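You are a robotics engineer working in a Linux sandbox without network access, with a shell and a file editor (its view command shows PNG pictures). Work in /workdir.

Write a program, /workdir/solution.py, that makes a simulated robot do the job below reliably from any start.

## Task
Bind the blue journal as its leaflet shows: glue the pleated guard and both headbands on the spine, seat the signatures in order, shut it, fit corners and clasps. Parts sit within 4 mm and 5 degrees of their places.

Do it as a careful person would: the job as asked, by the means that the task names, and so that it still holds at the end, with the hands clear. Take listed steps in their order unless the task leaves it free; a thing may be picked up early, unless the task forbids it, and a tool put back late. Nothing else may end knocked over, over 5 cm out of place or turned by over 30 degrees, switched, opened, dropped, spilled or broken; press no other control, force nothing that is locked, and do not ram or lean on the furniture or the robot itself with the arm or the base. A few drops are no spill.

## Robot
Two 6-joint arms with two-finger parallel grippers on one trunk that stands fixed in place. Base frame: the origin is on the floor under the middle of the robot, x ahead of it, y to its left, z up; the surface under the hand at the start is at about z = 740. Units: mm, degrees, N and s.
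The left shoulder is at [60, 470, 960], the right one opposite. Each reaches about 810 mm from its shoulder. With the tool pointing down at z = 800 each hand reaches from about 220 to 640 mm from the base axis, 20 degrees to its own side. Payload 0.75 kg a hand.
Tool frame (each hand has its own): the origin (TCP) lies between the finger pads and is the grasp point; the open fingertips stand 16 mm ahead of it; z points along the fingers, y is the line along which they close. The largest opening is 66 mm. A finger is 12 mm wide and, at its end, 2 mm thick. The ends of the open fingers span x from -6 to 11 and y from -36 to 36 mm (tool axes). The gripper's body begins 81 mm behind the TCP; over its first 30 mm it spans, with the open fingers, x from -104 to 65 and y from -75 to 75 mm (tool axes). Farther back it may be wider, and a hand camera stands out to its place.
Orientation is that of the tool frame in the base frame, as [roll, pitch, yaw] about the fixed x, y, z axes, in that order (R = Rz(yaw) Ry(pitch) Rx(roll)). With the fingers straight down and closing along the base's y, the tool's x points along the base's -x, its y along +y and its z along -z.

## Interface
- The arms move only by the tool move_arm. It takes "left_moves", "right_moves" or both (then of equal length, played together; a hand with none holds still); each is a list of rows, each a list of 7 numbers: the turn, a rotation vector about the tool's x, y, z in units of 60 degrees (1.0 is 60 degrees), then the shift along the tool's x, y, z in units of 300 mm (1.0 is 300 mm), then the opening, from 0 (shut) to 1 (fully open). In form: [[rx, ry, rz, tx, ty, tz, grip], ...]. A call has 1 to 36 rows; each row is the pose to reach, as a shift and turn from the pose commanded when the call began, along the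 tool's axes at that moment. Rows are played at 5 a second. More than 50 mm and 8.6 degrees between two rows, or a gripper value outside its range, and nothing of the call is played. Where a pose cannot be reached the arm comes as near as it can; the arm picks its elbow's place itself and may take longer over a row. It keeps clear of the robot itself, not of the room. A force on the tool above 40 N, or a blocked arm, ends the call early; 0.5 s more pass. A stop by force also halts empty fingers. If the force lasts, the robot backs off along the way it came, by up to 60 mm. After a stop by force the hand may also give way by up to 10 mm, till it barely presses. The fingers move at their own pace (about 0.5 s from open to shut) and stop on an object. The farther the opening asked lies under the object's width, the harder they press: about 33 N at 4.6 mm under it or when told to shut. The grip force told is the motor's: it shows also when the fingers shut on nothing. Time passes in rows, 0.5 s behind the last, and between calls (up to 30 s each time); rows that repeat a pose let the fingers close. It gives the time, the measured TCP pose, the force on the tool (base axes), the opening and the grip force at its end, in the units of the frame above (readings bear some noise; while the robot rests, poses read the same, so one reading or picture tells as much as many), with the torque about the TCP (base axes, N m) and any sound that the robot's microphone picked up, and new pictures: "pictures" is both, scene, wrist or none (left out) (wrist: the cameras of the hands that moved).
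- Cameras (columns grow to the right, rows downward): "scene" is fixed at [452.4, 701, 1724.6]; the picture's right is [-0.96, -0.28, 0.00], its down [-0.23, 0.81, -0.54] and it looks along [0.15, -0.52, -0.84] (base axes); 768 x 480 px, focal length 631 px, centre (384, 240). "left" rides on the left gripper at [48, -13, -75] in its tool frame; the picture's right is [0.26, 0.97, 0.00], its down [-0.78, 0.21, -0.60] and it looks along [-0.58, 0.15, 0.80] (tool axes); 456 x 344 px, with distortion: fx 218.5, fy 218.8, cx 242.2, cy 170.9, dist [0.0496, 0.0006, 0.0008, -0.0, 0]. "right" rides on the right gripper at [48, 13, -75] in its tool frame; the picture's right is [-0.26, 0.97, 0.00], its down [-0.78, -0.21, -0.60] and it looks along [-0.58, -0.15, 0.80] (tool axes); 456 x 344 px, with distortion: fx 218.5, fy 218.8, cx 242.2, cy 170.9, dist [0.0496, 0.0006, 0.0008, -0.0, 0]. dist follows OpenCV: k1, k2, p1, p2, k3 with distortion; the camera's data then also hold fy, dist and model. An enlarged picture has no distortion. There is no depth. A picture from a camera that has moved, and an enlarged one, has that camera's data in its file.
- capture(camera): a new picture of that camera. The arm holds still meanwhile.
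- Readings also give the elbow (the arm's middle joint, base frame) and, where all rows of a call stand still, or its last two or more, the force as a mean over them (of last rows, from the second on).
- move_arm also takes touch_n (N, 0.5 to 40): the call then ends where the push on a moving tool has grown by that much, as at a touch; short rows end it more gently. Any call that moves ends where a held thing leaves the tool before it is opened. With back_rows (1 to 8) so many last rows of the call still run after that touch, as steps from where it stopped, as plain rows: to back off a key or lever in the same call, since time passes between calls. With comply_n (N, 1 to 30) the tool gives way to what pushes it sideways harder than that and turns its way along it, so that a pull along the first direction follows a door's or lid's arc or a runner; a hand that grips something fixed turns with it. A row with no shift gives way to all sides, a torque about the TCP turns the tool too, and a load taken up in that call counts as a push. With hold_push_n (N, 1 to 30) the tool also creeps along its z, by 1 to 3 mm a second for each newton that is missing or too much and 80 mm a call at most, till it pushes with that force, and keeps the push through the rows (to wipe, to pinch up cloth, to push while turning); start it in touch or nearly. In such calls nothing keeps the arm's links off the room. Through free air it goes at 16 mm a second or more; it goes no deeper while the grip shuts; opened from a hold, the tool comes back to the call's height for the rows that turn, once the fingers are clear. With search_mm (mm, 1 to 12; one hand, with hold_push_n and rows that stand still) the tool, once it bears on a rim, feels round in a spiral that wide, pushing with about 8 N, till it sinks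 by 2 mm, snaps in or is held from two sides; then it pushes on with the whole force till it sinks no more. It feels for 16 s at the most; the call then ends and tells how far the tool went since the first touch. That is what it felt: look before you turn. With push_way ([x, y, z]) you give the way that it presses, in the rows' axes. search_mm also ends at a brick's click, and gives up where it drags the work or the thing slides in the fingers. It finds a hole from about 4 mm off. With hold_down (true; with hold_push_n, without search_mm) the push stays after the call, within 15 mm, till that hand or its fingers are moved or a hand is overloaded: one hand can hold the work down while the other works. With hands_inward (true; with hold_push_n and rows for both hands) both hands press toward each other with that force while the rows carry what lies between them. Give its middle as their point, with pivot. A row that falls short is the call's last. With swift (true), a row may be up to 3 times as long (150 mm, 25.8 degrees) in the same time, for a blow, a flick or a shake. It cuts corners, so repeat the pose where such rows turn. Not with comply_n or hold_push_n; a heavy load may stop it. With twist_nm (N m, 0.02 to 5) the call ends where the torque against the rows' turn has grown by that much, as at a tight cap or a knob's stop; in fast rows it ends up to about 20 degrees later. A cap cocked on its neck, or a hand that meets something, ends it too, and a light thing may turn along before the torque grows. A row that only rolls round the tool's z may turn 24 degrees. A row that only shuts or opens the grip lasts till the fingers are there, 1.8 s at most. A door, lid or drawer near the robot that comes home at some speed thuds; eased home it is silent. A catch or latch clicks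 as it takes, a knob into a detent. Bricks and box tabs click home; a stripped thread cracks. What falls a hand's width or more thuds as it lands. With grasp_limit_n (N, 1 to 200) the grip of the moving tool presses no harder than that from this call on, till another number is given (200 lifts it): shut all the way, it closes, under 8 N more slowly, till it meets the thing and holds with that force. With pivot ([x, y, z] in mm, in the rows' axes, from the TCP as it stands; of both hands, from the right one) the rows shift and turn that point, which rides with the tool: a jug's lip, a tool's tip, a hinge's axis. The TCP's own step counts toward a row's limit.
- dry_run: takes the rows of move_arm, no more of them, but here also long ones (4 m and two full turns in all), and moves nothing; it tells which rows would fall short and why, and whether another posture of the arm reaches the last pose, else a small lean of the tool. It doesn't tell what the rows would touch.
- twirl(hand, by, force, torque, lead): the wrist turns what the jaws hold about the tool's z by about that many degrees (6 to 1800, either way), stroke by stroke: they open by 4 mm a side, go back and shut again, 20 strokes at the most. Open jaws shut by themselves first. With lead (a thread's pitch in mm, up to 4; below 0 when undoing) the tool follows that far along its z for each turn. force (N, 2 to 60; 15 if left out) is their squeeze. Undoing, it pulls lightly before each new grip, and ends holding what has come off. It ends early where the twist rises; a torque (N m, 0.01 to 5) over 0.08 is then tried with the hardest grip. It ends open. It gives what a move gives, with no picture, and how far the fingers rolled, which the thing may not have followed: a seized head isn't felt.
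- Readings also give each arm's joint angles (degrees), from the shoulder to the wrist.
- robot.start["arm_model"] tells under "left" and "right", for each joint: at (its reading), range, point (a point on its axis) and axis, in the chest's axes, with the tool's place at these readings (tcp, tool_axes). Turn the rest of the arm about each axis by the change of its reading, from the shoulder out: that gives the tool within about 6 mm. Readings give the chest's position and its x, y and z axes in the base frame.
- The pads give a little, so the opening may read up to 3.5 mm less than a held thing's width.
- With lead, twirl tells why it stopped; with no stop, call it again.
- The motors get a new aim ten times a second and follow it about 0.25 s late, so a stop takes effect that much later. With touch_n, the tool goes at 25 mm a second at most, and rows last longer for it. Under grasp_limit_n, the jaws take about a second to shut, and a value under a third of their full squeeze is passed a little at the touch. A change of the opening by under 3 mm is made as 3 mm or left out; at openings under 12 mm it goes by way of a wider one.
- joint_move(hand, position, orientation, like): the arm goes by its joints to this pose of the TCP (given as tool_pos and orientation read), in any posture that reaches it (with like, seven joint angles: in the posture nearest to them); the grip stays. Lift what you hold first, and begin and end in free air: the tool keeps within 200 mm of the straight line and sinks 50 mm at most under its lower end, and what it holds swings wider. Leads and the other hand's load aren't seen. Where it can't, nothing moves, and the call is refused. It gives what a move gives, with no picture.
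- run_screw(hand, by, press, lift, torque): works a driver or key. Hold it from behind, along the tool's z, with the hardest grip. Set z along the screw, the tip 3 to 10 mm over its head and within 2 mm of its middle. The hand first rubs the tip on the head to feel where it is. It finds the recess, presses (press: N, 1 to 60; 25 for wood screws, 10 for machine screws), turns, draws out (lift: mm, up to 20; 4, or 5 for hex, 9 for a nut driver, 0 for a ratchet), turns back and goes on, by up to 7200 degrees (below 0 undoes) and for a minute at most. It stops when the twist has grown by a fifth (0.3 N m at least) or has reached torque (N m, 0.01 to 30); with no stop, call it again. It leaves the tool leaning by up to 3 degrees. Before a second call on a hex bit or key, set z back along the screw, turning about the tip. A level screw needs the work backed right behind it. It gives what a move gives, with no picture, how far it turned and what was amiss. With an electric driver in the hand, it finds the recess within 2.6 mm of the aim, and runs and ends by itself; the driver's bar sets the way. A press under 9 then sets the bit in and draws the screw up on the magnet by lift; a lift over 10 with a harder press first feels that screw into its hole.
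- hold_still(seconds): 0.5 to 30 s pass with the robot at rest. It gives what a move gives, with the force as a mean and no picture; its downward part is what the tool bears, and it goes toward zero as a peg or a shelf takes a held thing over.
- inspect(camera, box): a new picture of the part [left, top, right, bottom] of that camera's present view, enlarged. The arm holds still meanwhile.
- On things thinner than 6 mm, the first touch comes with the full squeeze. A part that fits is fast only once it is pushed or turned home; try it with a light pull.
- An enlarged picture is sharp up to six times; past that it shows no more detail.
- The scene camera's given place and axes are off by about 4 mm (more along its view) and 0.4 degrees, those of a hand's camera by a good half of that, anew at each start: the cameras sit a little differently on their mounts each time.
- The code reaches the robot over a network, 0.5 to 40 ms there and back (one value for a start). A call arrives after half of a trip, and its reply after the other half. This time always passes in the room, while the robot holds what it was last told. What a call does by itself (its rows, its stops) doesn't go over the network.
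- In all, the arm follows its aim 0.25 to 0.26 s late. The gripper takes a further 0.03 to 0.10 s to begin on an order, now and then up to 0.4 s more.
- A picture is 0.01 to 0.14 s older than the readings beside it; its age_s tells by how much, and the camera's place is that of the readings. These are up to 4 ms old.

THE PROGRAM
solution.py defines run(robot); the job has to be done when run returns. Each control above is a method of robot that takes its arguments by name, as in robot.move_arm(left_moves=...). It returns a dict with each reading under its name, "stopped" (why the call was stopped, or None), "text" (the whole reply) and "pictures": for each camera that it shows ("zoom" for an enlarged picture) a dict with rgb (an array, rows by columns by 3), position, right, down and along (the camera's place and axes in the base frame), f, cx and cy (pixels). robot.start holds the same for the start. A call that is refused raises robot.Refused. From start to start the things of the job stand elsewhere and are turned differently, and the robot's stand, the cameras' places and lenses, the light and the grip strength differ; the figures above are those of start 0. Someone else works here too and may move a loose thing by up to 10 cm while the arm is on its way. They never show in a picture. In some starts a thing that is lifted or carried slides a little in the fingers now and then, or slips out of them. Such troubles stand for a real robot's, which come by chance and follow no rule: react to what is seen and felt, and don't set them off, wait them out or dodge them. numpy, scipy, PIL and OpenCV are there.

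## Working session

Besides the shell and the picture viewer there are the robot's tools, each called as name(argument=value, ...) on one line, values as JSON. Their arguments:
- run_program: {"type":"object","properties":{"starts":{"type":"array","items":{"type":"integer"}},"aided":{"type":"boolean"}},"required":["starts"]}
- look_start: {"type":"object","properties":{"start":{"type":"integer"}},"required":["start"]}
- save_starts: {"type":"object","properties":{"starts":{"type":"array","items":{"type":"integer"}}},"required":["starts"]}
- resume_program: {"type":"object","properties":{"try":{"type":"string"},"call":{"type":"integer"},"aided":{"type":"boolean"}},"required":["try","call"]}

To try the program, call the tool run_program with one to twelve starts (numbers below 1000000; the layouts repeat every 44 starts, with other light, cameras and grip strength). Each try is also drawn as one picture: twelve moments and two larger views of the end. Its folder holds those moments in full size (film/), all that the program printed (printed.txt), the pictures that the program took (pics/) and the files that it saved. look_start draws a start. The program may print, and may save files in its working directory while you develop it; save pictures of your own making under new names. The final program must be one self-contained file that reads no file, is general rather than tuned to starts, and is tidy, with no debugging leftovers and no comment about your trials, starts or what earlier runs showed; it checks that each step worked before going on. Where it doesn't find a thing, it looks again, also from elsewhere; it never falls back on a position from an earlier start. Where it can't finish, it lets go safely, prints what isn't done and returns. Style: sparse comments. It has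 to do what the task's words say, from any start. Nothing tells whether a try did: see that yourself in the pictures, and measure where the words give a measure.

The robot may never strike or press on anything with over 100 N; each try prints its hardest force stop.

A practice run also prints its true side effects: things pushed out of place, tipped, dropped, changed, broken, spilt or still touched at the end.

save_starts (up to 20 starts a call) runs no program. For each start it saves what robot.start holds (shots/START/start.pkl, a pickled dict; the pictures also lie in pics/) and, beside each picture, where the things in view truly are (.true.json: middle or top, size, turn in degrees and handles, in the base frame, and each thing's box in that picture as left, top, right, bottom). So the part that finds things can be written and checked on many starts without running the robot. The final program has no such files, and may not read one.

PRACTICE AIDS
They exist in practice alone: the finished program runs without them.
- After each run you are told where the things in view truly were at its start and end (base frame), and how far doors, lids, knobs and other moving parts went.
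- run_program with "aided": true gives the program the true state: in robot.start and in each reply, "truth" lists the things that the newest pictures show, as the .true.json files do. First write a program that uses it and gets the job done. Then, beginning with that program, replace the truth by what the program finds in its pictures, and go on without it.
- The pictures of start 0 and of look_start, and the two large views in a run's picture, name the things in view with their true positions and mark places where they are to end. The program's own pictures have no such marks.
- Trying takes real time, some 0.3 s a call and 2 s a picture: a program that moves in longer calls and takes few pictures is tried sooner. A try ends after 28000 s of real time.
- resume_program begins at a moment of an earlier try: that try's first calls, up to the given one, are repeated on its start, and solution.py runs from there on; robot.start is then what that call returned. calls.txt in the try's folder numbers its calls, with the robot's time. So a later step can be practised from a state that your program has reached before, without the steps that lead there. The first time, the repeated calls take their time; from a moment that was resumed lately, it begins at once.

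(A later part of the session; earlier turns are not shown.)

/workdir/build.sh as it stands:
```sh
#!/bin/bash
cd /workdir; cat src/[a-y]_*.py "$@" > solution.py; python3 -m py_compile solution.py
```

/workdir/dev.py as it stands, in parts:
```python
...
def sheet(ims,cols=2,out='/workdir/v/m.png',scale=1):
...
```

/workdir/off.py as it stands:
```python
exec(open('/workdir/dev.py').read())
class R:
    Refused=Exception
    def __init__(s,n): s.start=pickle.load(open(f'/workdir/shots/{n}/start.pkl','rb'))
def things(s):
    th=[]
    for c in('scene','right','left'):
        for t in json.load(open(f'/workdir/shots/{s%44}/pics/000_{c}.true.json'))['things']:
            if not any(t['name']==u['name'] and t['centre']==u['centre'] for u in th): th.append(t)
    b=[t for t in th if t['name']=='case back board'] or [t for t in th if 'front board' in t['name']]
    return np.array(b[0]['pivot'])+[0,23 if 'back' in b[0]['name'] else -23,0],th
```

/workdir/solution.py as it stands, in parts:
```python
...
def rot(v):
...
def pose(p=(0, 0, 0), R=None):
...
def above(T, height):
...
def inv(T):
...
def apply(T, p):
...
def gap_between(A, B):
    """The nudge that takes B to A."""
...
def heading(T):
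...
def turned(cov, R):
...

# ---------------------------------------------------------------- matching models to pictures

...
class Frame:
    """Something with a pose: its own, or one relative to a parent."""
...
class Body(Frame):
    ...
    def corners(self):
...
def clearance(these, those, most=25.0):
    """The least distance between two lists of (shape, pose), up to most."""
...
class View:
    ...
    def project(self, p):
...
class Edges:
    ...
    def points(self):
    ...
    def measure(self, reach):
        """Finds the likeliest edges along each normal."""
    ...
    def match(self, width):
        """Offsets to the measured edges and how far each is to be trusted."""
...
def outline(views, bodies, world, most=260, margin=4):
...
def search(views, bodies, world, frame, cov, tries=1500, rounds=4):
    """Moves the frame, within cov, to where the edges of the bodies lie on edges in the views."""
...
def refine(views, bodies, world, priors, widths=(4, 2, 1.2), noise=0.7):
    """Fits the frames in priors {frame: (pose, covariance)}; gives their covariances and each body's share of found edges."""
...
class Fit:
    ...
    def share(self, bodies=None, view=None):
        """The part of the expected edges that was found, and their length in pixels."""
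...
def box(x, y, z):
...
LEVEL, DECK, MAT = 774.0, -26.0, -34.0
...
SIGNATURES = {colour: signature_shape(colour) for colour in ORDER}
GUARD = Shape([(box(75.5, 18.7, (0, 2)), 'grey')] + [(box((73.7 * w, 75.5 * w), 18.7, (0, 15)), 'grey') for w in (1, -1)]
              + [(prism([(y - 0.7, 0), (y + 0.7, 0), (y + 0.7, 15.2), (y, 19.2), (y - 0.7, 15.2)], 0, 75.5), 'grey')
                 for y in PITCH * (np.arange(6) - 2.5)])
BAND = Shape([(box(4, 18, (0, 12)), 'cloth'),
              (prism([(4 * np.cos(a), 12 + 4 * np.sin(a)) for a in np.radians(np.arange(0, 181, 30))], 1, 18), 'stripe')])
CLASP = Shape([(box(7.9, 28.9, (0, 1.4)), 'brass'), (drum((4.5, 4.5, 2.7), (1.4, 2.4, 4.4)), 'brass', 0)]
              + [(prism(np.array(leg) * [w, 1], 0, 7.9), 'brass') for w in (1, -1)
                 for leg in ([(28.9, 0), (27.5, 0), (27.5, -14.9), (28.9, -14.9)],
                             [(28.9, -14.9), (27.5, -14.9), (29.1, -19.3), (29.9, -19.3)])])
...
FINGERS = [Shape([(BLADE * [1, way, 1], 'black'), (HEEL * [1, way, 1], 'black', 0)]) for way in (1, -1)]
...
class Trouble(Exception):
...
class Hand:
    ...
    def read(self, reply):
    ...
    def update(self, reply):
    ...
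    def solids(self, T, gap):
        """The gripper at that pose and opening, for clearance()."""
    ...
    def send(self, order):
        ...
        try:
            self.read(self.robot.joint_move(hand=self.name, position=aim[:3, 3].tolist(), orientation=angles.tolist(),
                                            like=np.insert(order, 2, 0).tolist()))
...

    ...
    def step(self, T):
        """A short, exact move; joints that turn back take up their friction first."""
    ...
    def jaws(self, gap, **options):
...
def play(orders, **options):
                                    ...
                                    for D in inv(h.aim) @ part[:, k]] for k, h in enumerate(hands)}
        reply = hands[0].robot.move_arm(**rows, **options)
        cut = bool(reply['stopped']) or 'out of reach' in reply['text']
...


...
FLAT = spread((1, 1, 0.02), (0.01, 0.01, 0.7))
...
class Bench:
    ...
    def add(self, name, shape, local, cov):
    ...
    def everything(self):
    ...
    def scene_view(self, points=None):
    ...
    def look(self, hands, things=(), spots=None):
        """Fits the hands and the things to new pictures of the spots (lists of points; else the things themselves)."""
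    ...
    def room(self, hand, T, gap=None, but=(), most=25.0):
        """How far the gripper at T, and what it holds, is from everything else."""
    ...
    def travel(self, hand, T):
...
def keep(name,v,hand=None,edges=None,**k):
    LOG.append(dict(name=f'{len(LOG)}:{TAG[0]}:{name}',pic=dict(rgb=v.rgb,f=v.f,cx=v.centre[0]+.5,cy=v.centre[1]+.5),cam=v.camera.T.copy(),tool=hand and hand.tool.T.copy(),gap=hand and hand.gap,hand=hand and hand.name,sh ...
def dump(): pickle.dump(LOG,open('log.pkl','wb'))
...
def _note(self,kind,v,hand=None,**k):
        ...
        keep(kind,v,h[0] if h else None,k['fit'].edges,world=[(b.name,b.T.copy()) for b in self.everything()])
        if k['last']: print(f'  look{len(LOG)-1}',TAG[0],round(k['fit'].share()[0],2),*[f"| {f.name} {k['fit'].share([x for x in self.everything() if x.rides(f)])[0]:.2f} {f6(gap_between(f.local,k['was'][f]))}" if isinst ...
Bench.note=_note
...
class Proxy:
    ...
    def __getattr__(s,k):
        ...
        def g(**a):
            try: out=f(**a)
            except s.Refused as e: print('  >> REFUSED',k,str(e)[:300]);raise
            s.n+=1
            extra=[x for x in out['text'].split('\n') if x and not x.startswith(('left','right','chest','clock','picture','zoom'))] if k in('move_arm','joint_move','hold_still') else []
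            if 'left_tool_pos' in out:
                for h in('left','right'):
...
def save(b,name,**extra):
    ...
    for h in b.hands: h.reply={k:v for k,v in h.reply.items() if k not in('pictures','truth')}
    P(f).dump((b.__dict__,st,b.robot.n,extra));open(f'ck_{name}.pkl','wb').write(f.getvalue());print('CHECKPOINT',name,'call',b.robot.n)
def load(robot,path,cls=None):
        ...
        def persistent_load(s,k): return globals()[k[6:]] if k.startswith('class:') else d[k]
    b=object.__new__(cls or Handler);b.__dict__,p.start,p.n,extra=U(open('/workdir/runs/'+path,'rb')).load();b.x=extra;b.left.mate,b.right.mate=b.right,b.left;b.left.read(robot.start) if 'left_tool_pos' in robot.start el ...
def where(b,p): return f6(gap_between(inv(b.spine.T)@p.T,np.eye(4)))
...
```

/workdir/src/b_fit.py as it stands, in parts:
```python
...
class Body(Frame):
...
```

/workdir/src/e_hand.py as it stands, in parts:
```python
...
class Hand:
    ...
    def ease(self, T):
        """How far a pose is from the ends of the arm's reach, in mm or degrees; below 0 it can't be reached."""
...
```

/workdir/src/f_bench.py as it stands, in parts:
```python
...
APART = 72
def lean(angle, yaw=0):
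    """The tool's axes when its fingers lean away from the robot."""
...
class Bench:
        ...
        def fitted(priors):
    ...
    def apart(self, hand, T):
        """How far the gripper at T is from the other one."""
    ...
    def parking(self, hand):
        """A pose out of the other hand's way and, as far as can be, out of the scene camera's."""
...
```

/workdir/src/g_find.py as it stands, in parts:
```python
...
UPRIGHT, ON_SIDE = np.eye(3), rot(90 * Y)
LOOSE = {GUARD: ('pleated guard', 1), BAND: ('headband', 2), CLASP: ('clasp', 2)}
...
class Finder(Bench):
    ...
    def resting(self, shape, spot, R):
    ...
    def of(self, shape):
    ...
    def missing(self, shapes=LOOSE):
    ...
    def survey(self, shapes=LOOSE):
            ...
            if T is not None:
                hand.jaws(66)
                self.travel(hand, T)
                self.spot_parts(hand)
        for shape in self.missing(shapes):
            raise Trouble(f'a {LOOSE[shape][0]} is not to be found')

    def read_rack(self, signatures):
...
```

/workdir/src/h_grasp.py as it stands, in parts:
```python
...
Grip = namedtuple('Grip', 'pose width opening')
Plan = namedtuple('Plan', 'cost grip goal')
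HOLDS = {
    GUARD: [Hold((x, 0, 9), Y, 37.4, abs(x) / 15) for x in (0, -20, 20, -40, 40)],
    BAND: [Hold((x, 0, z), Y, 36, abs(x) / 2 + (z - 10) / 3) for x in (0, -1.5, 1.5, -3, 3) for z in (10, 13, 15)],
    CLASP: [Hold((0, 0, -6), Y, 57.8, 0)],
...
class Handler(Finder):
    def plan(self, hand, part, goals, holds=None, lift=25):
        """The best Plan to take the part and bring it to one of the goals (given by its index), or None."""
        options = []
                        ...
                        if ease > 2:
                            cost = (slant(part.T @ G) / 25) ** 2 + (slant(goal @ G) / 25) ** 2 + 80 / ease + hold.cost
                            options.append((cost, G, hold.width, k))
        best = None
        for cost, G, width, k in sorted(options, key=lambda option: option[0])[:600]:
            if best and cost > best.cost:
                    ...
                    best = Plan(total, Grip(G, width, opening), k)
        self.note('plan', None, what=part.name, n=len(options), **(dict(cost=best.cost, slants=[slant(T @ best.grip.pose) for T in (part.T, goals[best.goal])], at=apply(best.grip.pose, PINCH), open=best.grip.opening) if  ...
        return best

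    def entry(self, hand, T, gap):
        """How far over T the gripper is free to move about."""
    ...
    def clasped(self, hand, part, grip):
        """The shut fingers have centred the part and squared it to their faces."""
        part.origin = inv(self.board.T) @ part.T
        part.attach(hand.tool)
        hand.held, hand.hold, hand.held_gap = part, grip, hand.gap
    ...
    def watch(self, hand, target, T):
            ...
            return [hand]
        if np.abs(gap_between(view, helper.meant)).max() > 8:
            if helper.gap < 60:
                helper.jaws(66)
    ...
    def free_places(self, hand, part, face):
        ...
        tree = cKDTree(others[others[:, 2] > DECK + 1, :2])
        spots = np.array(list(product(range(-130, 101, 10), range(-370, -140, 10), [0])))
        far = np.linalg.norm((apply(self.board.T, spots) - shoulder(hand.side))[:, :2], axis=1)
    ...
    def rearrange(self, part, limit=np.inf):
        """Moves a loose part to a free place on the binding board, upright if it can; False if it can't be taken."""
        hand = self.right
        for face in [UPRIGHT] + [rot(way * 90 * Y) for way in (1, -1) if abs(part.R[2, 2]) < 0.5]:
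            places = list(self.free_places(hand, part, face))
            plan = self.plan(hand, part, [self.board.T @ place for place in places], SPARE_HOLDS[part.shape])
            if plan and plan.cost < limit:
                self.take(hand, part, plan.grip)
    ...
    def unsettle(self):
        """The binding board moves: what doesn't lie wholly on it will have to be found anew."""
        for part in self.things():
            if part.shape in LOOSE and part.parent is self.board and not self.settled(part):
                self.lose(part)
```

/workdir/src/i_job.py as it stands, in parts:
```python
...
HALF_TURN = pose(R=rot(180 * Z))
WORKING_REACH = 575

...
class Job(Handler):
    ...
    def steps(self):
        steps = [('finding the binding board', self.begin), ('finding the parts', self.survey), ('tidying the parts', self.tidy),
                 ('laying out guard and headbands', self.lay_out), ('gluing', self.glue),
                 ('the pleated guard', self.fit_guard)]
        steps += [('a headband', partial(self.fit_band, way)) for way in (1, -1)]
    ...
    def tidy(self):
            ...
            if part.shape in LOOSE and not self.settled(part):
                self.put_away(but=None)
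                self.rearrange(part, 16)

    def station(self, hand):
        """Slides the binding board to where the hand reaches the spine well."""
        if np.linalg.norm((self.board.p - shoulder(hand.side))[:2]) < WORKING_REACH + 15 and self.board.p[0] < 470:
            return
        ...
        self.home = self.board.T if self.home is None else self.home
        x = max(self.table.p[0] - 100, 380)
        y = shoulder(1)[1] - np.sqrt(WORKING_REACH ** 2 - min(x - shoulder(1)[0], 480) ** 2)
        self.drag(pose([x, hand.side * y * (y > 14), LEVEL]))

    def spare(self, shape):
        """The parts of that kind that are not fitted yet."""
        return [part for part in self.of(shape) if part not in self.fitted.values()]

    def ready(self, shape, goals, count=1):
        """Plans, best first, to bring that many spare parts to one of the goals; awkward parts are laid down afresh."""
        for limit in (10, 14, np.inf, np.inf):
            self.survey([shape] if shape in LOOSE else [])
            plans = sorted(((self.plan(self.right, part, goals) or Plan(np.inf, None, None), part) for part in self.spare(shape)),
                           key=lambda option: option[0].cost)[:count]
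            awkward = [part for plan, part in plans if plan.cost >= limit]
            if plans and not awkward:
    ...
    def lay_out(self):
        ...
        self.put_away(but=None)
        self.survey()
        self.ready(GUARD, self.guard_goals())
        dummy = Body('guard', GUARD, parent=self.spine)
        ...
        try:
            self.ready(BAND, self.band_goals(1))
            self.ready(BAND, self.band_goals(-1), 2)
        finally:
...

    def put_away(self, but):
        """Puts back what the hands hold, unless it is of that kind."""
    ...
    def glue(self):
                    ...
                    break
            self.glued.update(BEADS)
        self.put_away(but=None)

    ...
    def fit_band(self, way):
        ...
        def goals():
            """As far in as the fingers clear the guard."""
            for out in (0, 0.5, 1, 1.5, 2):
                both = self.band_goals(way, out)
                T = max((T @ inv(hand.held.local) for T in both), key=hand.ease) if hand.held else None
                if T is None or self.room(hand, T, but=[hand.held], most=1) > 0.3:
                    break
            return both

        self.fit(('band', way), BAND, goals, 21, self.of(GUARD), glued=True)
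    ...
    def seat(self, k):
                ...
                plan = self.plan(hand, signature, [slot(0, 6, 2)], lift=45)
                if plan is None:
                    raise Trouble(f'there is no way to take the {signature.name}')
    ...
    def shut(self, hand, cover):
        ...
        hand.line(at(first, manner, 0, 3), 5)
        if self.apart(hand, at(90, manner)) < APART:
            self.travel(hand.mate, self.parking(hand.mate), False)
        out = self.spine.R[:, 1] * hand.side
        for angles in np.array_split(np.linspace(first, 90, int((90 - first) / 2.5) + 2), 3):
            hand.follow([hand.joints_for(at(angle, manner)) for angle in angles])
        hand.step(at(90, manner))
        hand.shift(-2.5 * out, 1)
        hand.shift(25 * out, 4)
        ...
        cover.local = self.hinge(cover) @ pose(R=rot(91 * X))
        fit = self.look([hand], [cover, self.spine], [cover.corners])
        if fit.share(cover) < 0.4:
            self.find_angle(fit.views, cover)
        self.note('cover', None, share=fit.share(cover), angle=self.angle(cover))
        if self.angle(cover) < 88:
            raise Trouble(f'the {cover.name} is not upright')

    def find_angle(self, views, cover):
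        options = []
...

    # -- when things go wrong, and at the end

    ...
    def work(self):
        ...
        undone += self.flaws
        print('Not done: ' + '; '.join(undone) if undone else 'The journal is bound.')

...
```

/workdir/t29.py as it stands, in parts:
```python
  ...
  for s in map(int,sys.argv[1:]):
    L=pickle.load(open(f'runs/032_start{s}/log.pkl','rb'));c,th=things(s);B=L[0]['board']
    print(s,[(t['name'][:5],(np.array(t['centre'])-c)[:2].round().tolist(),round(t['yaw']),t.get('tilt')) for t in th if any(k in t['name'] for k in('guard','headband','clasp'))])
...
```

```bash
cd /workdir && df -h . | tail -1 && du -sh runs && cat > ed.py <<'E'
def sub(p,*pairs):
    p='/workdir/src/'+p if '/' not in p else p
    s=open(p).read()
    for a,b in pairs:
        assert s.count(a)==1,(p,a,s.count(a))
        s=s.replace(a,b)
    open(p,'w').write(s)
def cut(p,a,b,new):
    p='/workdir/src/'+p if '/' not in p else p
    s=open(p).read();i=s.index(a);j=s.index(b,i) if b else len(s)
    open(p,'w').write(s[:i]+new+s[j:])
E
python3 - <<'E'
from ed import *
sub('h_grasp.py',
("""        if np.abs(gap_between(view, helper.meant)).max() > 8:
""","""        if np.abs(gap_between(view, helper.meant)).max() > 35 or clearance(helper.solids(helper.meant, 66), busy, APART) < APART:
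"""),
("        part.origin = inv(self.board.T) @ part.T\n","        part.origin = part.local if part.parent is self.board else part.origin\n"),
("range(-370, -140, 10)","range(-370, 170, 10)"),
("""        hand = self.right
        for face in [UPRIGHT] + [rot(way * 90 * Y) for way in (1, -1) if abs(part.R[2, 2]) < 0.5]:
""","""        faces = [UPRIGHT] + [rot(way * 90 * Y) for way in (1, -1) if abs(part.R[2, 2]) < 0.5]
        for hand, face in product((self.right, self.left), faces):
"""))
sub('g_find.py',("""        for shape in self.missing(shapes):
            raise Trouble(f'a {LOOSE[shape][0]} is not to be found')
""","""
    def need(self, shapes):
        self.survey(shapes)
        if self.missing(shapes):
            raise Trouble(f'a {LOOSE[self.missing(shapes)[0]][0]} is not to be found')
"""))
sub('i_job.py',
("""('finding the parts', self.survey), ('tidying the parts', self.tidy),
                 ('laying out guard and headbands', self.lay_out), ('gluing', self.glue),
                 ('the pleated guard', self.fit_guard)]""","""('tidying the parts', partial(self.attempt, self.tidy, 3)),
                 ('laying out guard and headbands', self.lay_out), ('gluing', self.glue), ('the pleated guard', self.fit_guard)]"""),
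("""        for part in self.things():
            if part.shape in LOOSE and not self.settled(part):
                self.put_away(but=None)
                self.rearrange(part, 16)""","""        self.put_away()
        self.survey()
        for part in self.things():
            if part.shape in LOOSE and not self.settled(part):
                self.rearrange(part, 16)"""),
(" + 15 and self.board.p[0] < 470:"," + 15:"),
("""        return [part for part in self.of(shape) if part not in self.fitted.values()]
""","""        parts = [part for part in self.of(shape) if part not in self.fitted.values()]
        return [part for part in parts if part.parent is self.spine] or parts
"""),
("that are not fitted yet.","that are not fitted yet; one that sits badly comes before the others."),
("self.survey([shape] if shape in LOOSE else [])","self.need({shape} & set(LOOSE))"),
("        self.survey()\n        self.ready(GUARD","        self.need(LOOSE)\n        self.ready(GUARD"),
("self.band_goals(1))","self.band_goals(1, 0.5))"),("self.band_goals(-1), 2)","self.band_goals(-1, 0.5), 2)"),
("def put_away(self, but):","def put_away(self, but=None):"),
("""            for out in (0, 0.5, 1, 1.5, 2):
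                both = self.band_goals(way, out)
                T = max((T @ inv(hand.held.local) for T in both), key=hand.ease) if hand.held else None
                if T is None or self.room(hand, T, but=[hand.held], most=1) > 0.3:
                    break
            return both
""","""            for out in (0, 0.5, 1, 1.5, 2) if hand.held else ():
                T = max((T @ inv(hand.held.local) for T in self.band_goals(way, out)), key=hand.ease)
                if out == 2 or self.room(hand, T, but=[hand.held], most=1) > 0.3:
                    return self.band_goals(way, out)
            return self.band_goals(way, 0.5)
"""),
("""        hand.jaws(66)
        self.travel(hand, above(at(first, manner, 35, 3), 30))
        self.look([hand], [self.spine], [cover.corners])
""","""        if self.apart(hand, at(90, manner)) < APART:
            self.travel(hand.mate, self.parking(hand.mate))
        hand.jaws(66)
        self.travel(hand, above(at(first, manner, 35, 3), 30))
        if self.measure_angle(hand, cover) < first - 5 or first + 5 < self.angle(cover) < 80:
            raise Trouble(f'the {cover.name} has swung')
"""),
("""        if self.apart(hand, at(90, manner)) < APART:
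            self.travel(hand.mate, self.parking(hand.mate), False)
""",""),
("""        fit = self.look([hand], [cover, self.spine], [cover.corners])
        if fit.share(cover) < 0.4:
            self.find_angle(fit.views, cover)
        self.note('cover', None, share=fit.share(cover), angle=self.angle(cover))
        if self.angle(cover) < 88:
""","""        if self.measure_angle(hand, cover) < 88:
"""),
("""            self.glued.update(BEADS)
""","""            else:
                self.flaws.append('the glue does not show everywhere')
            self.glued.update(BEADS)
"""))
cut('i_job.py',"    def find_angle(","    # -- when things",'''    def measure_angle(self, hand, cover):
        fit = self.look([hand], [cover, self.spine], [cover.corners])
        options = [(fit.share(cover), cover.local)]
        for angle in range(0, 96, 4) if fit.share(cover) < 0.45 else ():
            cover.local = self.hinge(cover) @ pose(R=rot(angle * X))
            prior = cover.T, 9 * turned(cover.play, self.spine.R)
            options.append((refine(fit.views, [cover], self.everything(), {cover: prior}).share() - 0.1, cover.local))
        cover.local = max(options, key=lambda option: option[0])[1]
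        self.note('cover', None, share=fit.share(cover), angle=self.angle(cover))
        return self.angle(cover)

''')
s=open('/workdir/src/i_job.py').read().replace("put_away(but=None)\n","put_away()\n");open('/workdir/src/i_job.py','w').write(s)
E
cp dbg.py dbg_old.py; cat > dbg.py <<'E'


import pickle, time, io, traceback, os
np.set_printoptions(precision=2,suppress=True,linewidth=190)
LOG=[];TAG=[''];_f=open('log.txt','w');_print=print
def print(*a):
    _print(*a,file=_f,flush=True)
    if str(a[0]).startswith(('Not done','The journal')): _print(*a)
def jpg(rgb,q=93): return cv2.imencode('.jpg',rgb,[1,q])[1]
def overlay(v,edges):
    im=cv2.resize(v.rgb,None,fx=1.5,fy=1.5,interpolation=cv2.INTER_CUBIC) if v.size[0]<600 else v.rgb.copy();S=im.shape[1]/v.size[0]
    for e in edges:
        if e.view is v:
            for (a,b),w in zip(v.project(e.points())[0],e.match(1.0)[1]): cv2.circle(im,(int(((a+.5)*S-.5)*16),int(((b+.5)*S-.5)*16)),16,(0,255,0) if w>.5 else (255,0,255),-1,cv2.LINE_AA,4)
    return im
def keep(name,v,b,edges=None,**k):
    LOG.append(dict(name=f'{len(LOG)}:{TAG[0]}:{name}',pic=dict(jpg=jpg(v.rgb),f=v.f,cx=v.centre[0]+.5,cy=v.centre[1]+.5),cam=v.camera.T.copy(),shown=jpg(overlay(v,edges),80) if edges else None,world=[(x.name,x.T.copy()) for x in b.everything()],**k))
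def dump(): pickle.dump(LOG,open('log.pkl','wb'))
def f6(d): return '['+' '.join(f'{a:.1f}' for a in d)+']'
def fmt(x): return x if isinstance(x,str) else f6(x) if np.ndim(x) else f'{x:.2f}'
def brief(b,p):
    T=inv(b.board.T)@p.T
    return f"{p.name} {f6(apply(T,p.shape.middle))} y{np.degrees(np.arctan2(T[1,1],T[0,1]))%180:.0f} T{np.degrees(np.arccos(min(T[2,2],1))):.0f}"
def _note(self,kind,v,hand=None,**k):
    if kind=='locate':
        if k['share']<.62 or np.abs(k['d'][:3]).max()>5: print('  loc',len(LOG),hand.name,round(k['share'],2),f6(k['d']))
        if k['share']<=.5: keep('lost',v,self)
    elif kind=='look':
        keep(kind,v,self,k['fit'].edges)
        if k['last']: print(f'  look{len(LOG)-1}',round(k['fit'].share(),2),*[f"| {f.name} {k['fit'].share(f):.2f} {f6(gap_between(f.local,k['was'][f]))}" if isinstance(f,Body) else '| tool '+f6(gap_between(f.T,T)) for f,(T,c) in k['priors'].items()])
    elif kind in('lead','second'):
        es=outline([v],[k['part']],self.everything());[e.measure(4) for e in es];keep(kind,v,self,es,spot=k['spot']);print(' ',kind,len(LOG)-1,f"{k['score']:.2f}",f6(k['spot'][:2]),brief(self,k['part']))
    else:
        print(' ',kind,*[f'{a}={fmt(x)}' for a,x in k.items()])
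        if v is not None: keep(kind,v,self)
Bench.note=_note
def alltruth(robot):
    out=[]
    for c in('scene','left','right'):
        for t in robot.capture(camera=c).get('truth',[]):
            if not any(t['name']==u['name'] and np.abs(np.subtract(t['centre'],u['centre'])).max()<2 for u in out): out.append(t)
    return out
class Proxy:
    def __init__(s,robot,n=0): s.r=robot;s.n=n;s.start=robot.start;s.Refused=robot.Refused
    def __getattr__(s,k):
        f=getattr(s.r,k)
        def g(**a):
            try: out=f(**a)
            except s.Refused as e: print('  >> REFUSED',k,str(e)[:200]);raise
            s.n+=1
            extra=[x for x in out['text'].split('\n') if x and not x.startswith(('left','right','chest','clock','picture','zoom'))] if k in('move_arm','joint_move','hold_still') else []
            if extra or out.get('stopped'): print('  >>',s.n,k,out.get('stopped') or '',' / '.join(extra)[:200])
            return out
        return g
def _shapes():
    d={k:v for k,v in globals().items() if isinstance(v,Shape)};d.update({'s'+k:v for k,v in SIGNATURES.items()});d.update(f0=FINGERS[0],f1=FINGERS[1]);return d
def save(b,name,**extra):
    names={id(v):k for k,v in _shapes().items()};names[id(b.robot)]='robot';f=io.BytesIO()
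    class P(pickle.Pickler):
        def persistent_id(s,o):
            if isinstance(o,type) and o.__name__ in globals() and globals()[o.__name__] is o and o.__module__==Frame.__module__: return 'class:'+o.__name__
            return names.get(id(o))
    st={k:v for k,v in b.robot.start.items() if k!='truth'};st['pictures']={c:{**p,'rgb':np.zeros(p['rgb'].shape[:2]+(0,))} for c,p in st['pictures'].items()}
    for h in b.hands: h.reply={k:v for k,v in h.reply.items() if k not in('pictures','truth')}
    P(f).dump((b.__dict__,st,b.robot.n,extra));open(f'ck_{name}.pkl','wb').write(f.getvalue())
def load(robot,path):
    p=Proxy(robot);d=_shapes();d['robot']=p
    class U(pickle.Unpickler):
        def persistent_load(s,k): return globals()[k[6:]] if k.startswith('class:') else d[k]
    b=object.__new__(Job);b.__dict__,p.start,p.n,extra=U(open('/workdir/runs/'+path,'rb')).load();b.left.read(robot.start) if 'left_tool_pos' in robot.start else 0;return b
_steps=Job.steps;FIRST=[0];LAST=[99]
def _logged(b):
    def wrap(k,name,step):
        def go():
            TAG[0]=str(k);save(b,f'{k}_{b.robot.n}');print(f"== {k} {name} call {b.robot.n} clock {b.left.reply['clock']:.0f} cpu {time.process_time():.0f}")
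            try: step()
            except Trouble as e: print('  at',' < '.join(f'{x.name}:{x.lineno}' for x in traceback.extract_tb(e.__traceback__)[:0:-1][:6]));keep('trouble',b.scene_view(),b);raise
            if k==1: print('  parts',*[brief(b,p)+';' for p in b.parts if p.shape in LOOSE])
        return go
    return [(n,wrap(k,n,s)) for k,(n,s) in enumerate(_steps(b))][FIRST[0]:LAST[0]+1]
Job.steps=_logged
def verdict(b):
    """true end state relative to the case"""
    T=alltruth(b.robot);pickle.dump(T,open('truth.pkl','wb'))
    for t in T: print('  T',t['name'],t['centre'],t.get('yaw'),t.get('tilt'),t.get('now',''))
def finish(b):
    try:
        b.work();print(f"== end clock {b.left.reply['clock']:.0f} cpu {time.process_time():.0f}")
        keep('end',b.scene_view(apply(b.spine.T,box(90,40,(0,120)))),b)
        if AIDED[0]: verdict(b)
    except Exception: print(traceback.format_exc());raise
    finally: dump()
AIDED=[0]
def run(robot):
    AIDED[0]='truth' in robot.start
    finish(Job(Proxy(robot)))
E
cat > show.py <<'E'
import sys,pickle,glob,re
exec(open('/workdir/dev.py').read())
d=sys.argv[1] if '/' in sys.argv[1] else sorted(glob.glob(f'/workdir/runs/*_start{sys.argv[1]}'))[-1]
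raw=sys.argv[2].startswith('!')
L=[l for l in pickle.load(open(d+'/log.pkl','rb')) if re.search(sys.argv[2].lstrip('!'),l['name'])]
a=sys.argv[4].split(':') if len(sys.argv)>4 else ['','']
L=L[slice(*[int(x) if x else None for x in a])];cols=int(sys.argv[3]) if len(sys.argv)>3 else 3
ims=[];w=min(1300//cols,650)
for l in L:
    im=cv2.imdecode(l['pic']['jpg'] if raw or l.get('shown') is None else l['shown'],1);im=cv2.resize(im,(w,int(w*im.shape[0]/im.shape[1])),interpolation=cv2.INTER_AREA);cv2.putText(im,l['name'],(3,14),0,.5,(0,0,0),3);cv2.putText(im,l['name'],(3,14),0,.5,(255,255,0),1);ims.append(im)
sheet(ims,cols);print(d,len(ims))
E
./build.sh dbg.py && python3 -m pyflakes solution.py 2>/dev/null | head; python3 t29.py 2>/dev/null | head -1
cat > t31.py <<'E'
# offline plan feasibility on all shown layouts (no robot)
exec(open('/workdir/off.py').read())
class J(Job):
    def survey(s,shapes=LOOSE):
        for p in s.gone:
            if p.shape in shapes or 1:
                T=inv(s.board.T)@p.was;m=apply(T,p.shape.middle)
                R=T[:3,:3] if abs(T[2,2])<.5 else rot(heading(T)*Z)
                p.local=s.resting(p.shape,m,R);s.parts.append(p);s.out.append('refind')
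        s.gone=[]
    def lose(s,p): s.parts.remove(p);p.was=p.T;s.gone.append(p)
    def drag(s,goal):
        rides=[p for p in s.parts if p.shape in LOOSE and p.corners[:,2].min()>LEVEL+DECK-1.5]
        s.unsettle();s.board.T=goal;s.out.append('drag')
        for p in rides: p.was=p.T
    def take(s,h,p,g,*a): s.cur=p;s.h=h
    def set_down(s,h,local,up=10): s.cur.local=local;s.out.append(f"{h.name[0]}:{s.cur.name[:4]}({s.last:.0f}){'' if local[2,2]>.9 else 'side'}")
    def see(s,*a,**k): pass
    def note(s,kind,v,hand=None,**k):
        if kind=='plan': s.last=k.get('cost',99);s.plans.append((k['what'][:4],round(s.last,1)))
for n in map(int,sys.argv[1:]):
    c,th=things(n);b=J(R(n));b.gone=[];b.out=[];b.plans=[];b.board.T=b.table.T=pose(c);t0=time.time()
    for t in th:
        for key,sh in(('guard',GUARD),('headband',BAND),('clasp',CLASP)):
            if key in t['name']:
                R0=rot((t['yaw']+90)*Z)
                b.add(LOOSE[sh][0],sh,b.resting(sh,np.array(t['centre'])-c,R0@ON_SIDE if t.get('tilt',0)>60 else R0),FLAT)
    try:
        b.tidy();b.station(b.right);b.survey();b.need=lambda sh:b.survey();b.plans=[];b.lay_out();k=[p for p in b.plans]
        b.plans=[];b.ready(CLASP,[b.spine.T@pose([32,0,112])@t for t in(np.eye(4),HALF_TURN)],2)
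        print(n,*b.out,'|',*[f'{a}{c}' for a,c in k[-5:]+b.plans[-2:]],f'{time.time()-t0:.0f}s')
    except Trouble as e: print(n,*b.out,'FAIL',e,b.plans)
E
(python3 t31.py $(seq 0 15) > v/a.txt 2>&1 &  python3 t31.py $(seq 16 31) > v/b.txt 2>&1; wait); cat v/a.txt v/b.txt | cut -c1-200
```

```text
/dev/vda        252G  2.8G   79G   4% /
1.3G	runs
Still running in the background as job /tmp/bash_jobs.1000/5b40a64dec72 (pid 5545).
```

```bash
cd /workdir && cat v/a.txt v/b.txt | cut -c1-200; top -bn1 | head -12
```

```text
top - 22:40:41 up  5:01,  0 users,  load average: 2.02, 1.75, 1.01
Tasks: 84 total, 3 running, 81 sleep, 0 d-sleep, 0 stopped, 0 zombie
%Cpu(s): 95.3 us,  0.0 sy,  0.0 ni,  0.0 id,  0.0 wa,  0.0 hi,  2.3 si,  2.3 st 
MiB Mem :   3984.7 total,   3499.8 free,    469.9 used,    238.1 buff/cache     
MiB Swap:      0.0 total,      0.0 free,      0.0 used.   3514.8 avail Mem 

  PID USER      PR  NI    VIRT    RES    SHR S  %CPU  %MEM     TIME+ COMMAND
 5569 agent     20   0  526716 124912  55152 R 104.0   3.1   9:41.37 python3.13
 5566 agent     20   0  520708 118520  54884 R  99.0   2.9   9:41.74 python3.13
   15 root      20   0       0      0      0 I   5.0   0.0   0:01.81 rcu_preem+
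    1 root      10 -10   65996  13808  10048 S   0.0   0.3   0:46.23 process_a+
    2 root      20   0       0      0      0 S   0.0   0.0   0:00.00 kthreadd
```

```bash
cd /workdir && kill -- -$(cat /tmp/bash_jobs.1000/5b40a64dec72/pid); timeout 300 python3 -u -m cProfile -s tottime t31.py 1 2>&1 | head -22 | cut -c1-150
```

```text
1 r:head(2) r:head(2) drag r:head(1) r:head(1) | head1.3 head16.3 head16.3 head3.5 head5.4 clas4.4 clas4.4 85s
         45745611 function calls (44123699 primitive calls) in 86.007 seconds

   Ordered by: internal time

   ncalls  tottime  percall  cumtime  percall filename:lineno(function)
   590392   20.082    0.000   41.273    0.000 b_fit.py:53(distance)
  2890697   18.864    0.000   18.864    0.000 {method 'reduce' of 'numpy.ufunc' objects}
  1947088   12.421    0.000   12.739    0.000 a_geom.py:39(apply)
    23448    5.813    0.000   69.418    0.003 b_fit.py:134(clearance)
  1665969    3.267    0.000    5.812    0.000 _linalg.py:2623(norm)
  1589679    2.234    0.000    2.234    0.000 _methods.py:98(_clip)
       52    2.129    0.041    2.184    0.042 h_grasp.py:165(free_places)
   531831    1.810    0.000    3.542    0.000 a_geom.py:35(inv)
  1141488    1.682    0.000    2.311    0.000 _twodim_base_impl.py:176(eye)
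    66424    1.576    0.000    3.431    0.000 d_kin.py:36(inverse)
   344292    1.446    0.000    1.446    0.000 {Rodrigues}
  1141440    1.167    0.000    3.477    0.000 a_geom.py:23(pose)
  1556854    1.030    0.000    1.030    0.000 {method 'dot' of 'numpy.ndarray' objects}
1065234/521092    0.841    0.000    0.841    0.000 b_fit.py:91(T)
   199276    0.615    0.000    2.085    0.000 a_geom.py:47(nudge)
  1465199    0.584    0.000    2.578    0.000 {method 'clip' of 'numpy.ndarray' objects}
```

```bash
cd /workdir && python3 - <<'E'
from ed import *
cut('h_grasp.py',"        best = None\n        for cost, G","        self.note('plan'",'''        best = Plan(np.inf, None, None)
        for cost, G, width, k in sorted(options, key=lambda option: option[0])[:700]:
            cost += self.squeeze(hand, goals[k] @ G, (width - 1, width + 4), [part], 0, best.cost - cost)
            for spare in (10, 6, 4, 2.5):
                opening, extra = min(width + 2 * spare, 66), cost + 2 / spare - 0.2
                total = extra + self.squeeze(hand, part.T @ G, [opening], [], 0.7, best.cost - extra)
                if total < best.cost:
                    best = Plan(total, Grip(G, width, opening), k)
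''')
sub('h_grasp.py',("(given by its index), or None.","(given by its index); its cost is inf if there is none."),
(" if best else {}))"," if best.grip else {}))"),
("    def entry(",'''    def squeeze(self, hand, T, gaps, but, least, most):
        """The cost of how tight it is for the gripper at T and over it; inf under the least room or over the most cost."""
        cost = 0
        for up, gap in product((0, 10, 25, 50), gaps):
            room = self.room(hand, above(T, up), gap, but, 4) if cost < most else 0
            if room <= least:
                return np.inf
            cost = max(cost, 3 / room - 0.75)
        return cost

    def entry('''),
("if plan and plan.cost < limit:","if plan.cost < limit:"))
sub('i_job.py',("(self.plan(self.right, part, goals) or Plan(np.inf, None, None), part)","(self.plan(self.right, part, goals), part)"),("if plan is None:","if plan.grip is None:"))
E
cat > t32.py <<'E'
exec(open('/workdir/off.py').read())
b=Job(R(1));h=b.right
for xy in((452,-49),(402,0),(380,0)):
  b.board.T=b.table.T=pose([*xy,LEVEL]);b.obstacles=[Body('g',GUARD,parent=b.spine)];print(xy)
  for sl in(0,5,10,15,20,25,30):
    row=[]
    for x,z in((0,10),(3,10),(3,13),(3,15),(4.5,13)):
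        T=b.spine.T@pinching((82+x,0,z),lean(sl));row.append([b.room(h,T,g,most=4) for g in(35,40)])
    print(sl,round(h.ease(T)),round(h.ease(above(T,25))),np.array(row).min(1))
E
python3 t32.py; timeout 300 python3 -u t31.py 1
```

```text
(452, -49)
0 -43 -45 [-0.31  1.74  2.34  2.73  3.81]
5 -30 -32 [-0.37  0.89  1.61  2.18  3.05]
10 -16 -18 [-0.4   0.47  0.83  1.56  2.23]
15 -3 -5 [-0.35  0.45  0.61  0.89  1.35]
20 10 8 [-0.51 -0.01  0.25  0.6   0.85]
25 18 20 [-0.46 -0.09  0.11  0.46  0.61]
30 23 27 [-0.41 -0.09 -0.08  0.21  0.46]
(402, 0)
0 -42 -44 [-0.31  1.74  2.34  2.73  3.81]
5 -29 -31 [-0.37  0.89  1.61  2.18  3.05]
10 -17 -19 [-0.4   0.47  0.83  1.56  2.23]
15 -6 -8 [-0.35  0.45  0.61  0.89  1.35]
20 5 4 [-0.51 -0.01  0.25  0.6   0.85]
25 14 14 [-0.46 -0.09  0.11  0.46  0.61]
30 19 23 [-0.41 -0.09 -0.08  0.21  0.46]
(380, 0)
0 -27 -29 [-0.31  1.74  2.34  2.73  3.81]
5 -15 -17 [-0.37  0.89  1.61  2.18  3.05]
10 -3 -5 [-0.4   0.47  0.83  1.56  2.23]
15 8 6 [-0.35  0.45  0.61  0.89  1.35]
20 17 17 [-0.51 -0.01  0.25  0.6   0.85]
25 22 26 [-0.46 -0.09  0.11  0.46  0.61]
30 25 30 [-0.41 -0.09 -0.08  0.21  0.46]
1 r:head(2) r:head(2) drag r:head(1) r:head(1) | head1.3 head16.3 head16.3 head3.5 head5.4 clas4.4 clas4.4 19s/workdir/src/h_grasp.py:51: RuntimeWarning: invalid value encountered in scalar subtract
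  total = extra + self.squeeze(hand, part.T @ G, [opening], [], 0.7, best.cost - extra)
```

```bash
cd /workdir && python3 - <<'E'
from ed import *
cut('h_grasp.py',"        best = Plan(np.inf","        self.note('plan'",'''        best = Plan(np.inf, None, None, np.inf)
        for cost, pick, G, width, k in sorted(options, key=lambda option: option[0])[:700]:
            if cost < best.cost:
                cost += self.squeeze(hand, goals[k] @ G, (width - 1, width + 4), [part], 0, best.cost - cost) / 2
            for spare in (10, 6, 4, 2.5) if cost < best.cost else ():
                opening, tight = min(width + 2 * spare, 66), 2 / spare - 0.2
                tight += self.squeeze(hand, part.T @ G, [opening], [], 0.7, best.cost - cost - tight)
                if cost + tight < best.cost:
                    best = Plan(cost + tight, Grip(G, width, opening), k, pick + tight)
''')
sub('h_grasp.py',("'cost grip goal')","'cost grip goal awkwardness')"),
("""                            cost = (slant(part.T @ G) / 25) ** 2 + (slant(goal @ G) / 25) ** 2 + 80 / ease + hold.cost
                            options.append((cost, G, hold.width, k))""","""                            pick = (slant(part.T @ G) / 25) ** 2
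                            cost = pick + (slant(goal @ G) / 25) ** 2 + 80 / ease + hold.cost
                            options.append((cost, pick + 80 / first, G, hold.width, k))"""),
("[part], 0, best.cost - cost) / 2","[part], 0, 2 * (best.cost - cost)) / 2"),
("dict(cost=best.cost,","dict(cost=best.cost, awk=best.awkwardness,"),
("for x in (0, -1.5, 1.5, -3, 3) for z in (10, 13, 15)]","for x in (0, -2, 2, -4, 4) for z in (10, 13, 15)]"))
sub('i_job.py',("WORKING_REACH = 575","WORKING_REACH = 560"),("WORKING_REACH + 15","WORKING_REACH + 22"),
("max(self.table.p[0] - 100, 380)","max(self.table.p[0] - 115, 365)"),("(y > 14)","(y > 20)"),
("for limit in (10, 14, np.inf, np.inf)","for limit in (6, 9, np.inf, np.inf)"),("if plan.cost >= limit]","if plan.awkwardness >= limit]"))
E
(timeout 550 python3 -u t31.py $(seq 0 15) > v/a.txt 2>&1 &  timeout 550 python3 -u t31.py $(seq 16 31) > v/b.txt 2>&1; wait); cat v/a.txt v/b.txt | cut -c1-200
```

```text
0 r:plea(6) drag | plea3.0 head11.3 head99 head4.5 head7.8 clas3.8 clas3.8 9s
1 r:head(2) r:head(2) drag | plea3.0 head11.3 head12.4 head3.2 head5.7 clas3.8 clas3.8 10s
2 r:plea(2) drag refind | plea3.7 head11.3 head11.4 head3.3 head6.9 clas3.8 clas3.8 9s
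3 drag | plea2.5 head9.4 head11.9 head3.1 head3.0 clas3.0 clas3.0 4s
4 r:clas(2) drag | plea3.0 head27.3 head11.3 head7.3 head3.2 clas3.8 clas4.3 8s
5 r:plea(10) drag refind | plea2.6 head11.6 head9.2 head5.6 head3.1 clas3.2 clas3.2 18s
6 r:head(3) drag | plea2.6 head9.4 head9.2 head3.5 head3.1 clas3.2 clas3.2 5s
7 drag | plea3.0 head12.0 head11.3 head3.3 head3.2 clas3.8 clas3.8 5s
8 r:head(2) r:head(4) drag | plea2.6 head10.3 head10.2 head3.2 head4.6 clas3.2 clas3.2 9s
9 drag refind r:head(2) r:head(7)side r:head(3)side | head99 head99 head2.5 head3.7 head12.6 clas3.2 clas3.2 26s
10 drag refind r:head(4) | head3.2 head99 head3.5 head3.2 head3.2 clas3.2 clas3.2 7s
11 drag refind r:head(2) r:head(16) | head3.7 head16.8 head15.7 head3.7 head3.6 clas3.0 clas3.0 13s
12 drag r:head(2) | head2.5 head23.2 head10.2 head6.6 head3.2 clas3.2 clas3.2 12s
13 drag | plea2.6 head10.5 head9.2 head4.5 head3.1 clas3.2 clas3.2 5s
14 r:head(3)side drag r:head(18) | head6.6 head14.2 head18.3 head6.6 head7.7 clas3.2 clas3.2 16s
15 r:plea(15) r:head(2) drag | plea3.0 head12.4 head13.8 head6.5 head3.3 clas3.8 clas3.8 11s
16 drag refind refind r:head(20) FAIL there is no way to take the part [('plea', np.float64(2.5)), ('head', 99), ('head', np.float64(73.3)), ('head', np.float64(20.4)), ('head', 99), ('head', np.float
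17 r:plea(2) r:head(2) r:head(9) drag | plea3.0 head12.4 head11.3 head5.7 head3.2 clas3.8 clas3.8 13s
18 r:head(13) drag refind r:head(24) | head4.1 head99 head23.9 head4.1 head3.7 clas3.0 clas3.0 10s
19 r:head(11) drag | plea2.6 head9.2 head9.2 head4.3 head3.1 clas3.2 clas3.2 8s
20 drag refind r:head(14)side r:head(3)side | head99 head99 head2.7 head3.2 head12.7 clas3.8 clas3.8 19s
21 r:head(3) drag | plea2.6 head10.3 head9.6 head3.2 head5.6 clas3.2 clas3.2 6s
22 drag | plea2.6 head10.2 head9.2 head3.9 head4.4 clas3.2 clas3.2 5s
23 r:head(2) drag | plea2.5 head9.8 head9.4 head3.5 head4.1 clas3.0 clas3.0 6s
24 drag refind r:head(6) | head2.9 head99 head6.4 head2.9 head3.6 clas3.0 clas3.0 8s
25 r:plea(3) drag | plea3.7 head11.3 head11.3 head3.5 head3.2 clas3.8 clas3.8 6s
26 r:head(4) r:clas(2) drag | plea2.6 head10.2 head10.2 head3.7 head4.1 clas3.2 clas3.2 8s
27 drag | plea3.0 head11.3 head17.5 head3.2 head7.0 clas3.8 clas3.8 8s
28 drag refind refind FAIL there is no way to take the part [('plea', 99), ('plea', 99), ('plea', 99), ('plea', 99), ('plea', 99), ('plea', 99), ('plea', 99), ('plea', 99), ('plea', 99), ('plea', 99),
29 drag r:head(2) r:head(2) | head3.7 head99 head2.3 head3.7 head3.2 clas3.2 clas3.2 21s
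30 r:plea(9) drag | plea2.6 head10.2 head3.2 clas3.2 clas3.2 8s
31 r:head(3)side r:head(2) drag r:head(3) r:head(12) | head12.7 head3.2 head11.7 head3.2 head3.2 clas3.8 clas3.8 19s
```

```bash
cd /workdir && ./build.sh dbg.py
```

```text
(no output)
```

run_program(starts=[3,13], aided=true)

```text
start 3: the program ran to its end; ended at 1282 s after 1025 calls; force stops 0; side effects: none; picture: runs/033_start3/film.png
truly, at the start (base frame, mm): pleated guard middle [591.0, -164.0, 757.0], turned 102.0 degrees; striped headband middle [525.0, -363.0, 756.0], turned -160.0 degrees; striped headband middle [571.0, -245.0, 756.0], turned -46.0 degrees; red tabbed signature middle [542.0, 289.0, 800.0], turned -90.0 degrees; yellow tabbed signature middle [542.0, 213.0, 800.0], turned -90.0 degrees; green tabbed signature middle [542.0, 365.0, 800.0], turned -90.0 degrees; blue tabbed signature middle [542.0, 251.0, 800.0], turned -90.0 degrees; purple tabbed signature middle [542.0, 327.0, 800.0], turned -90.0 degrees; brass corner middle [491.0, -270.0, 776.0], turned -90.0 degrees; brass corner middle [423.0, -270.0, 776.0], turned 90.0 degrees; brass corner middle [491.0, -330.0, 776.0], turned -90.0 degrees; brass corner middle [423.0, -330.0, 776.0], turned 90.0 degrees; brass clasp middle [457.0, -185.0, 760.0], turned -86.0 degrees; brass clasp middle [407.0, -185.0, 760.0], turned -95.0 degrees; case back board middle [552.0, -64.0, 772.0], turned to -0.0 degrees (shut 90.0, open 0.0); case front board middle [552.0, 94.0, 772.0], turned to -0.0 degrees (shut 90.0, open 0.0)
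truly, at the end (base frame, mm): pleated guard middle [554.0, 17.0, 783.0], turned -89.0 degrees; striped headband middle [472.0, 15.0, 782.0], turned 91.0 degrees; red tabbed signature middle [553.0, 31.0, 829.0], turned -89.0 degrees; yellow tabbed signature middle [553.0, 24.0, 829.0], turned -89.0 degrees; green tabbed signature middle [553.0, 17.0, 829.0], turned -89.0 degrees; blue tabbed signature middle [553.0, 10.0, 829.0], turned -89.0 degrees; purple tabbed signature middle [553.0, 3.0, 829.0], turned -89.0 degrees; brass corner middle [477.0, 44.0, 874.0], turned 91.0 degrees; brass corner middle [627.0, 46.0, 874.0], turned -89.0 degrees; brass corner middle [478.0, -5.0, 874.0], turned 91.0 degrees; brass corner middle [627.0, -3.0, 874.0], turned -89.0 degrees; brass clasp middle [521.0, 21.0, 879.0], turned 91.0 degrees; brass clasp middle [585.0, 22.0, 879.0], turned 91.0 degrees; case front board middle [552.0, 44.0, 830.0], turned to 88.2 degrees (shut 90.0, open 0.0)
truly, parts that move: case back board turns from 90 (shut) to 0 (open) degrees: -0 at the start, -0 to 92 on the way, 92 at the end; case front board turns from 90 (shut) to 0 (open) degrees: -0 at the start, -0 to 90.9 on the way, 88.2 at the end
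The journal is bound.

start 13: the program ran to its end; ended at 1278 s after 1056 calls; force stops 0; side effects: none; picture: runs/033_start13/film.png
truly, at the start (base frame, mm): pleated guard middle [477.0, -70.0, 757.0], turned -88.0 degrees; striped headband middle [440.0, -205.0, 756.0], turned -107.0 degrees; striped headband middle [369.0, -134.0, 756.0], turned -173.0 degrees; red tabbed signature middle [442.0, 389.0, 800.0], turned -90.0 degrees; yellow tabbed signature middle [442.0, 313.0, 800.0], turned -90.0 degrees; green tabbed signature middle [442.0, 465.0, 800.0], turned -90.0 degrees; blue tabbed signature middle [442.0, 351.0, 800.0], turned -90.0 degrees; purple tabbed signature middle [442.0, 427.0, 800.0], turned -90.0 degrees; brass corner middle [391.0, -170.0, 776.0], turned -90.0 degrees; brass corner middle [323.0, -170.0, 776.0], turned 90.0 degrees; brass corner middle [391.0, -230.0, 776.0], turned -90.0 degrees; brass corner middle [323.0, -230.0, 776.0], turned 90.0 degrees; brass clasp middle [357.0, -85.0, 760.0], turned -86.0 degrees; brass clasp middle [307.0, -85.0, 760.0], turned -95.0 degrees; case front board middle [452.0, 194.0, 772.0], turned to -0.0 degrees (shut 90.0, open 0.0); nozzle glue bottle middle [517.0, -220.0, 813.0], turned -90.0 degrees
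truly, at the end (base frame, mm): pleated guard middle [453.0, 116.0, 783.0], turned -89.0 degrees; striped headband middle [371.0, 115.0, 782.0], turned -89.0 degrees; yellow tabbed signature middle [452.0, 123.0, 829.0], turned -89.0 degrees; green tabbed signature middle [452.0, 116.0, 829.0], turned -89.0 degrees; blue tabbed signature middle [452.0, 109.0, 829.0], turned -89.0 degrees; purple tabbed signature middle [454.0, 102.0, 829.0], turned -89.0 degrees; brass corner middle [377.0, 141.0, 874.0], turned 91.0 degrees; brass corner middle [377.0, 92.0, 874.0], turned 91.0 degrees; brass corner middle [526.0, 94.0, 874.0], turned -89.0 degrees; brass clasp middle [484.0, 119.0, 879.0], turned 91.0 degrees; brass clasp middle [420.0, 118.0, 879.0], turned -89.0 degrees; nozzle glue bottle middle [518.0, -221.0, 813.0], turned -90.0 degrees; case back board middle [452.0, 92.0, 830.0], turned to 91.0 degrees (shut 90.0, open 0.0); blue journal case middle [452.0, 116.0, 772.0], turned -89.0 degrees; binding board middle [432.0, 114.0, 767.0], turned -90.0 degrees; black collar middle [545.0, -465.0, 746.0], turned -90.0 degrees
truly, parts that move: case front board turns from 90 (shut) to 0 (open) degrees: -0 at the start, -0 to 90.7 on the way, 89.7 at the end; case back board turns from 90 (shut) to 0 (open) degrees: -0 at the start, -0 to 92 on the way, 91 at the end
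Not done: the glue does not show everywhere
```

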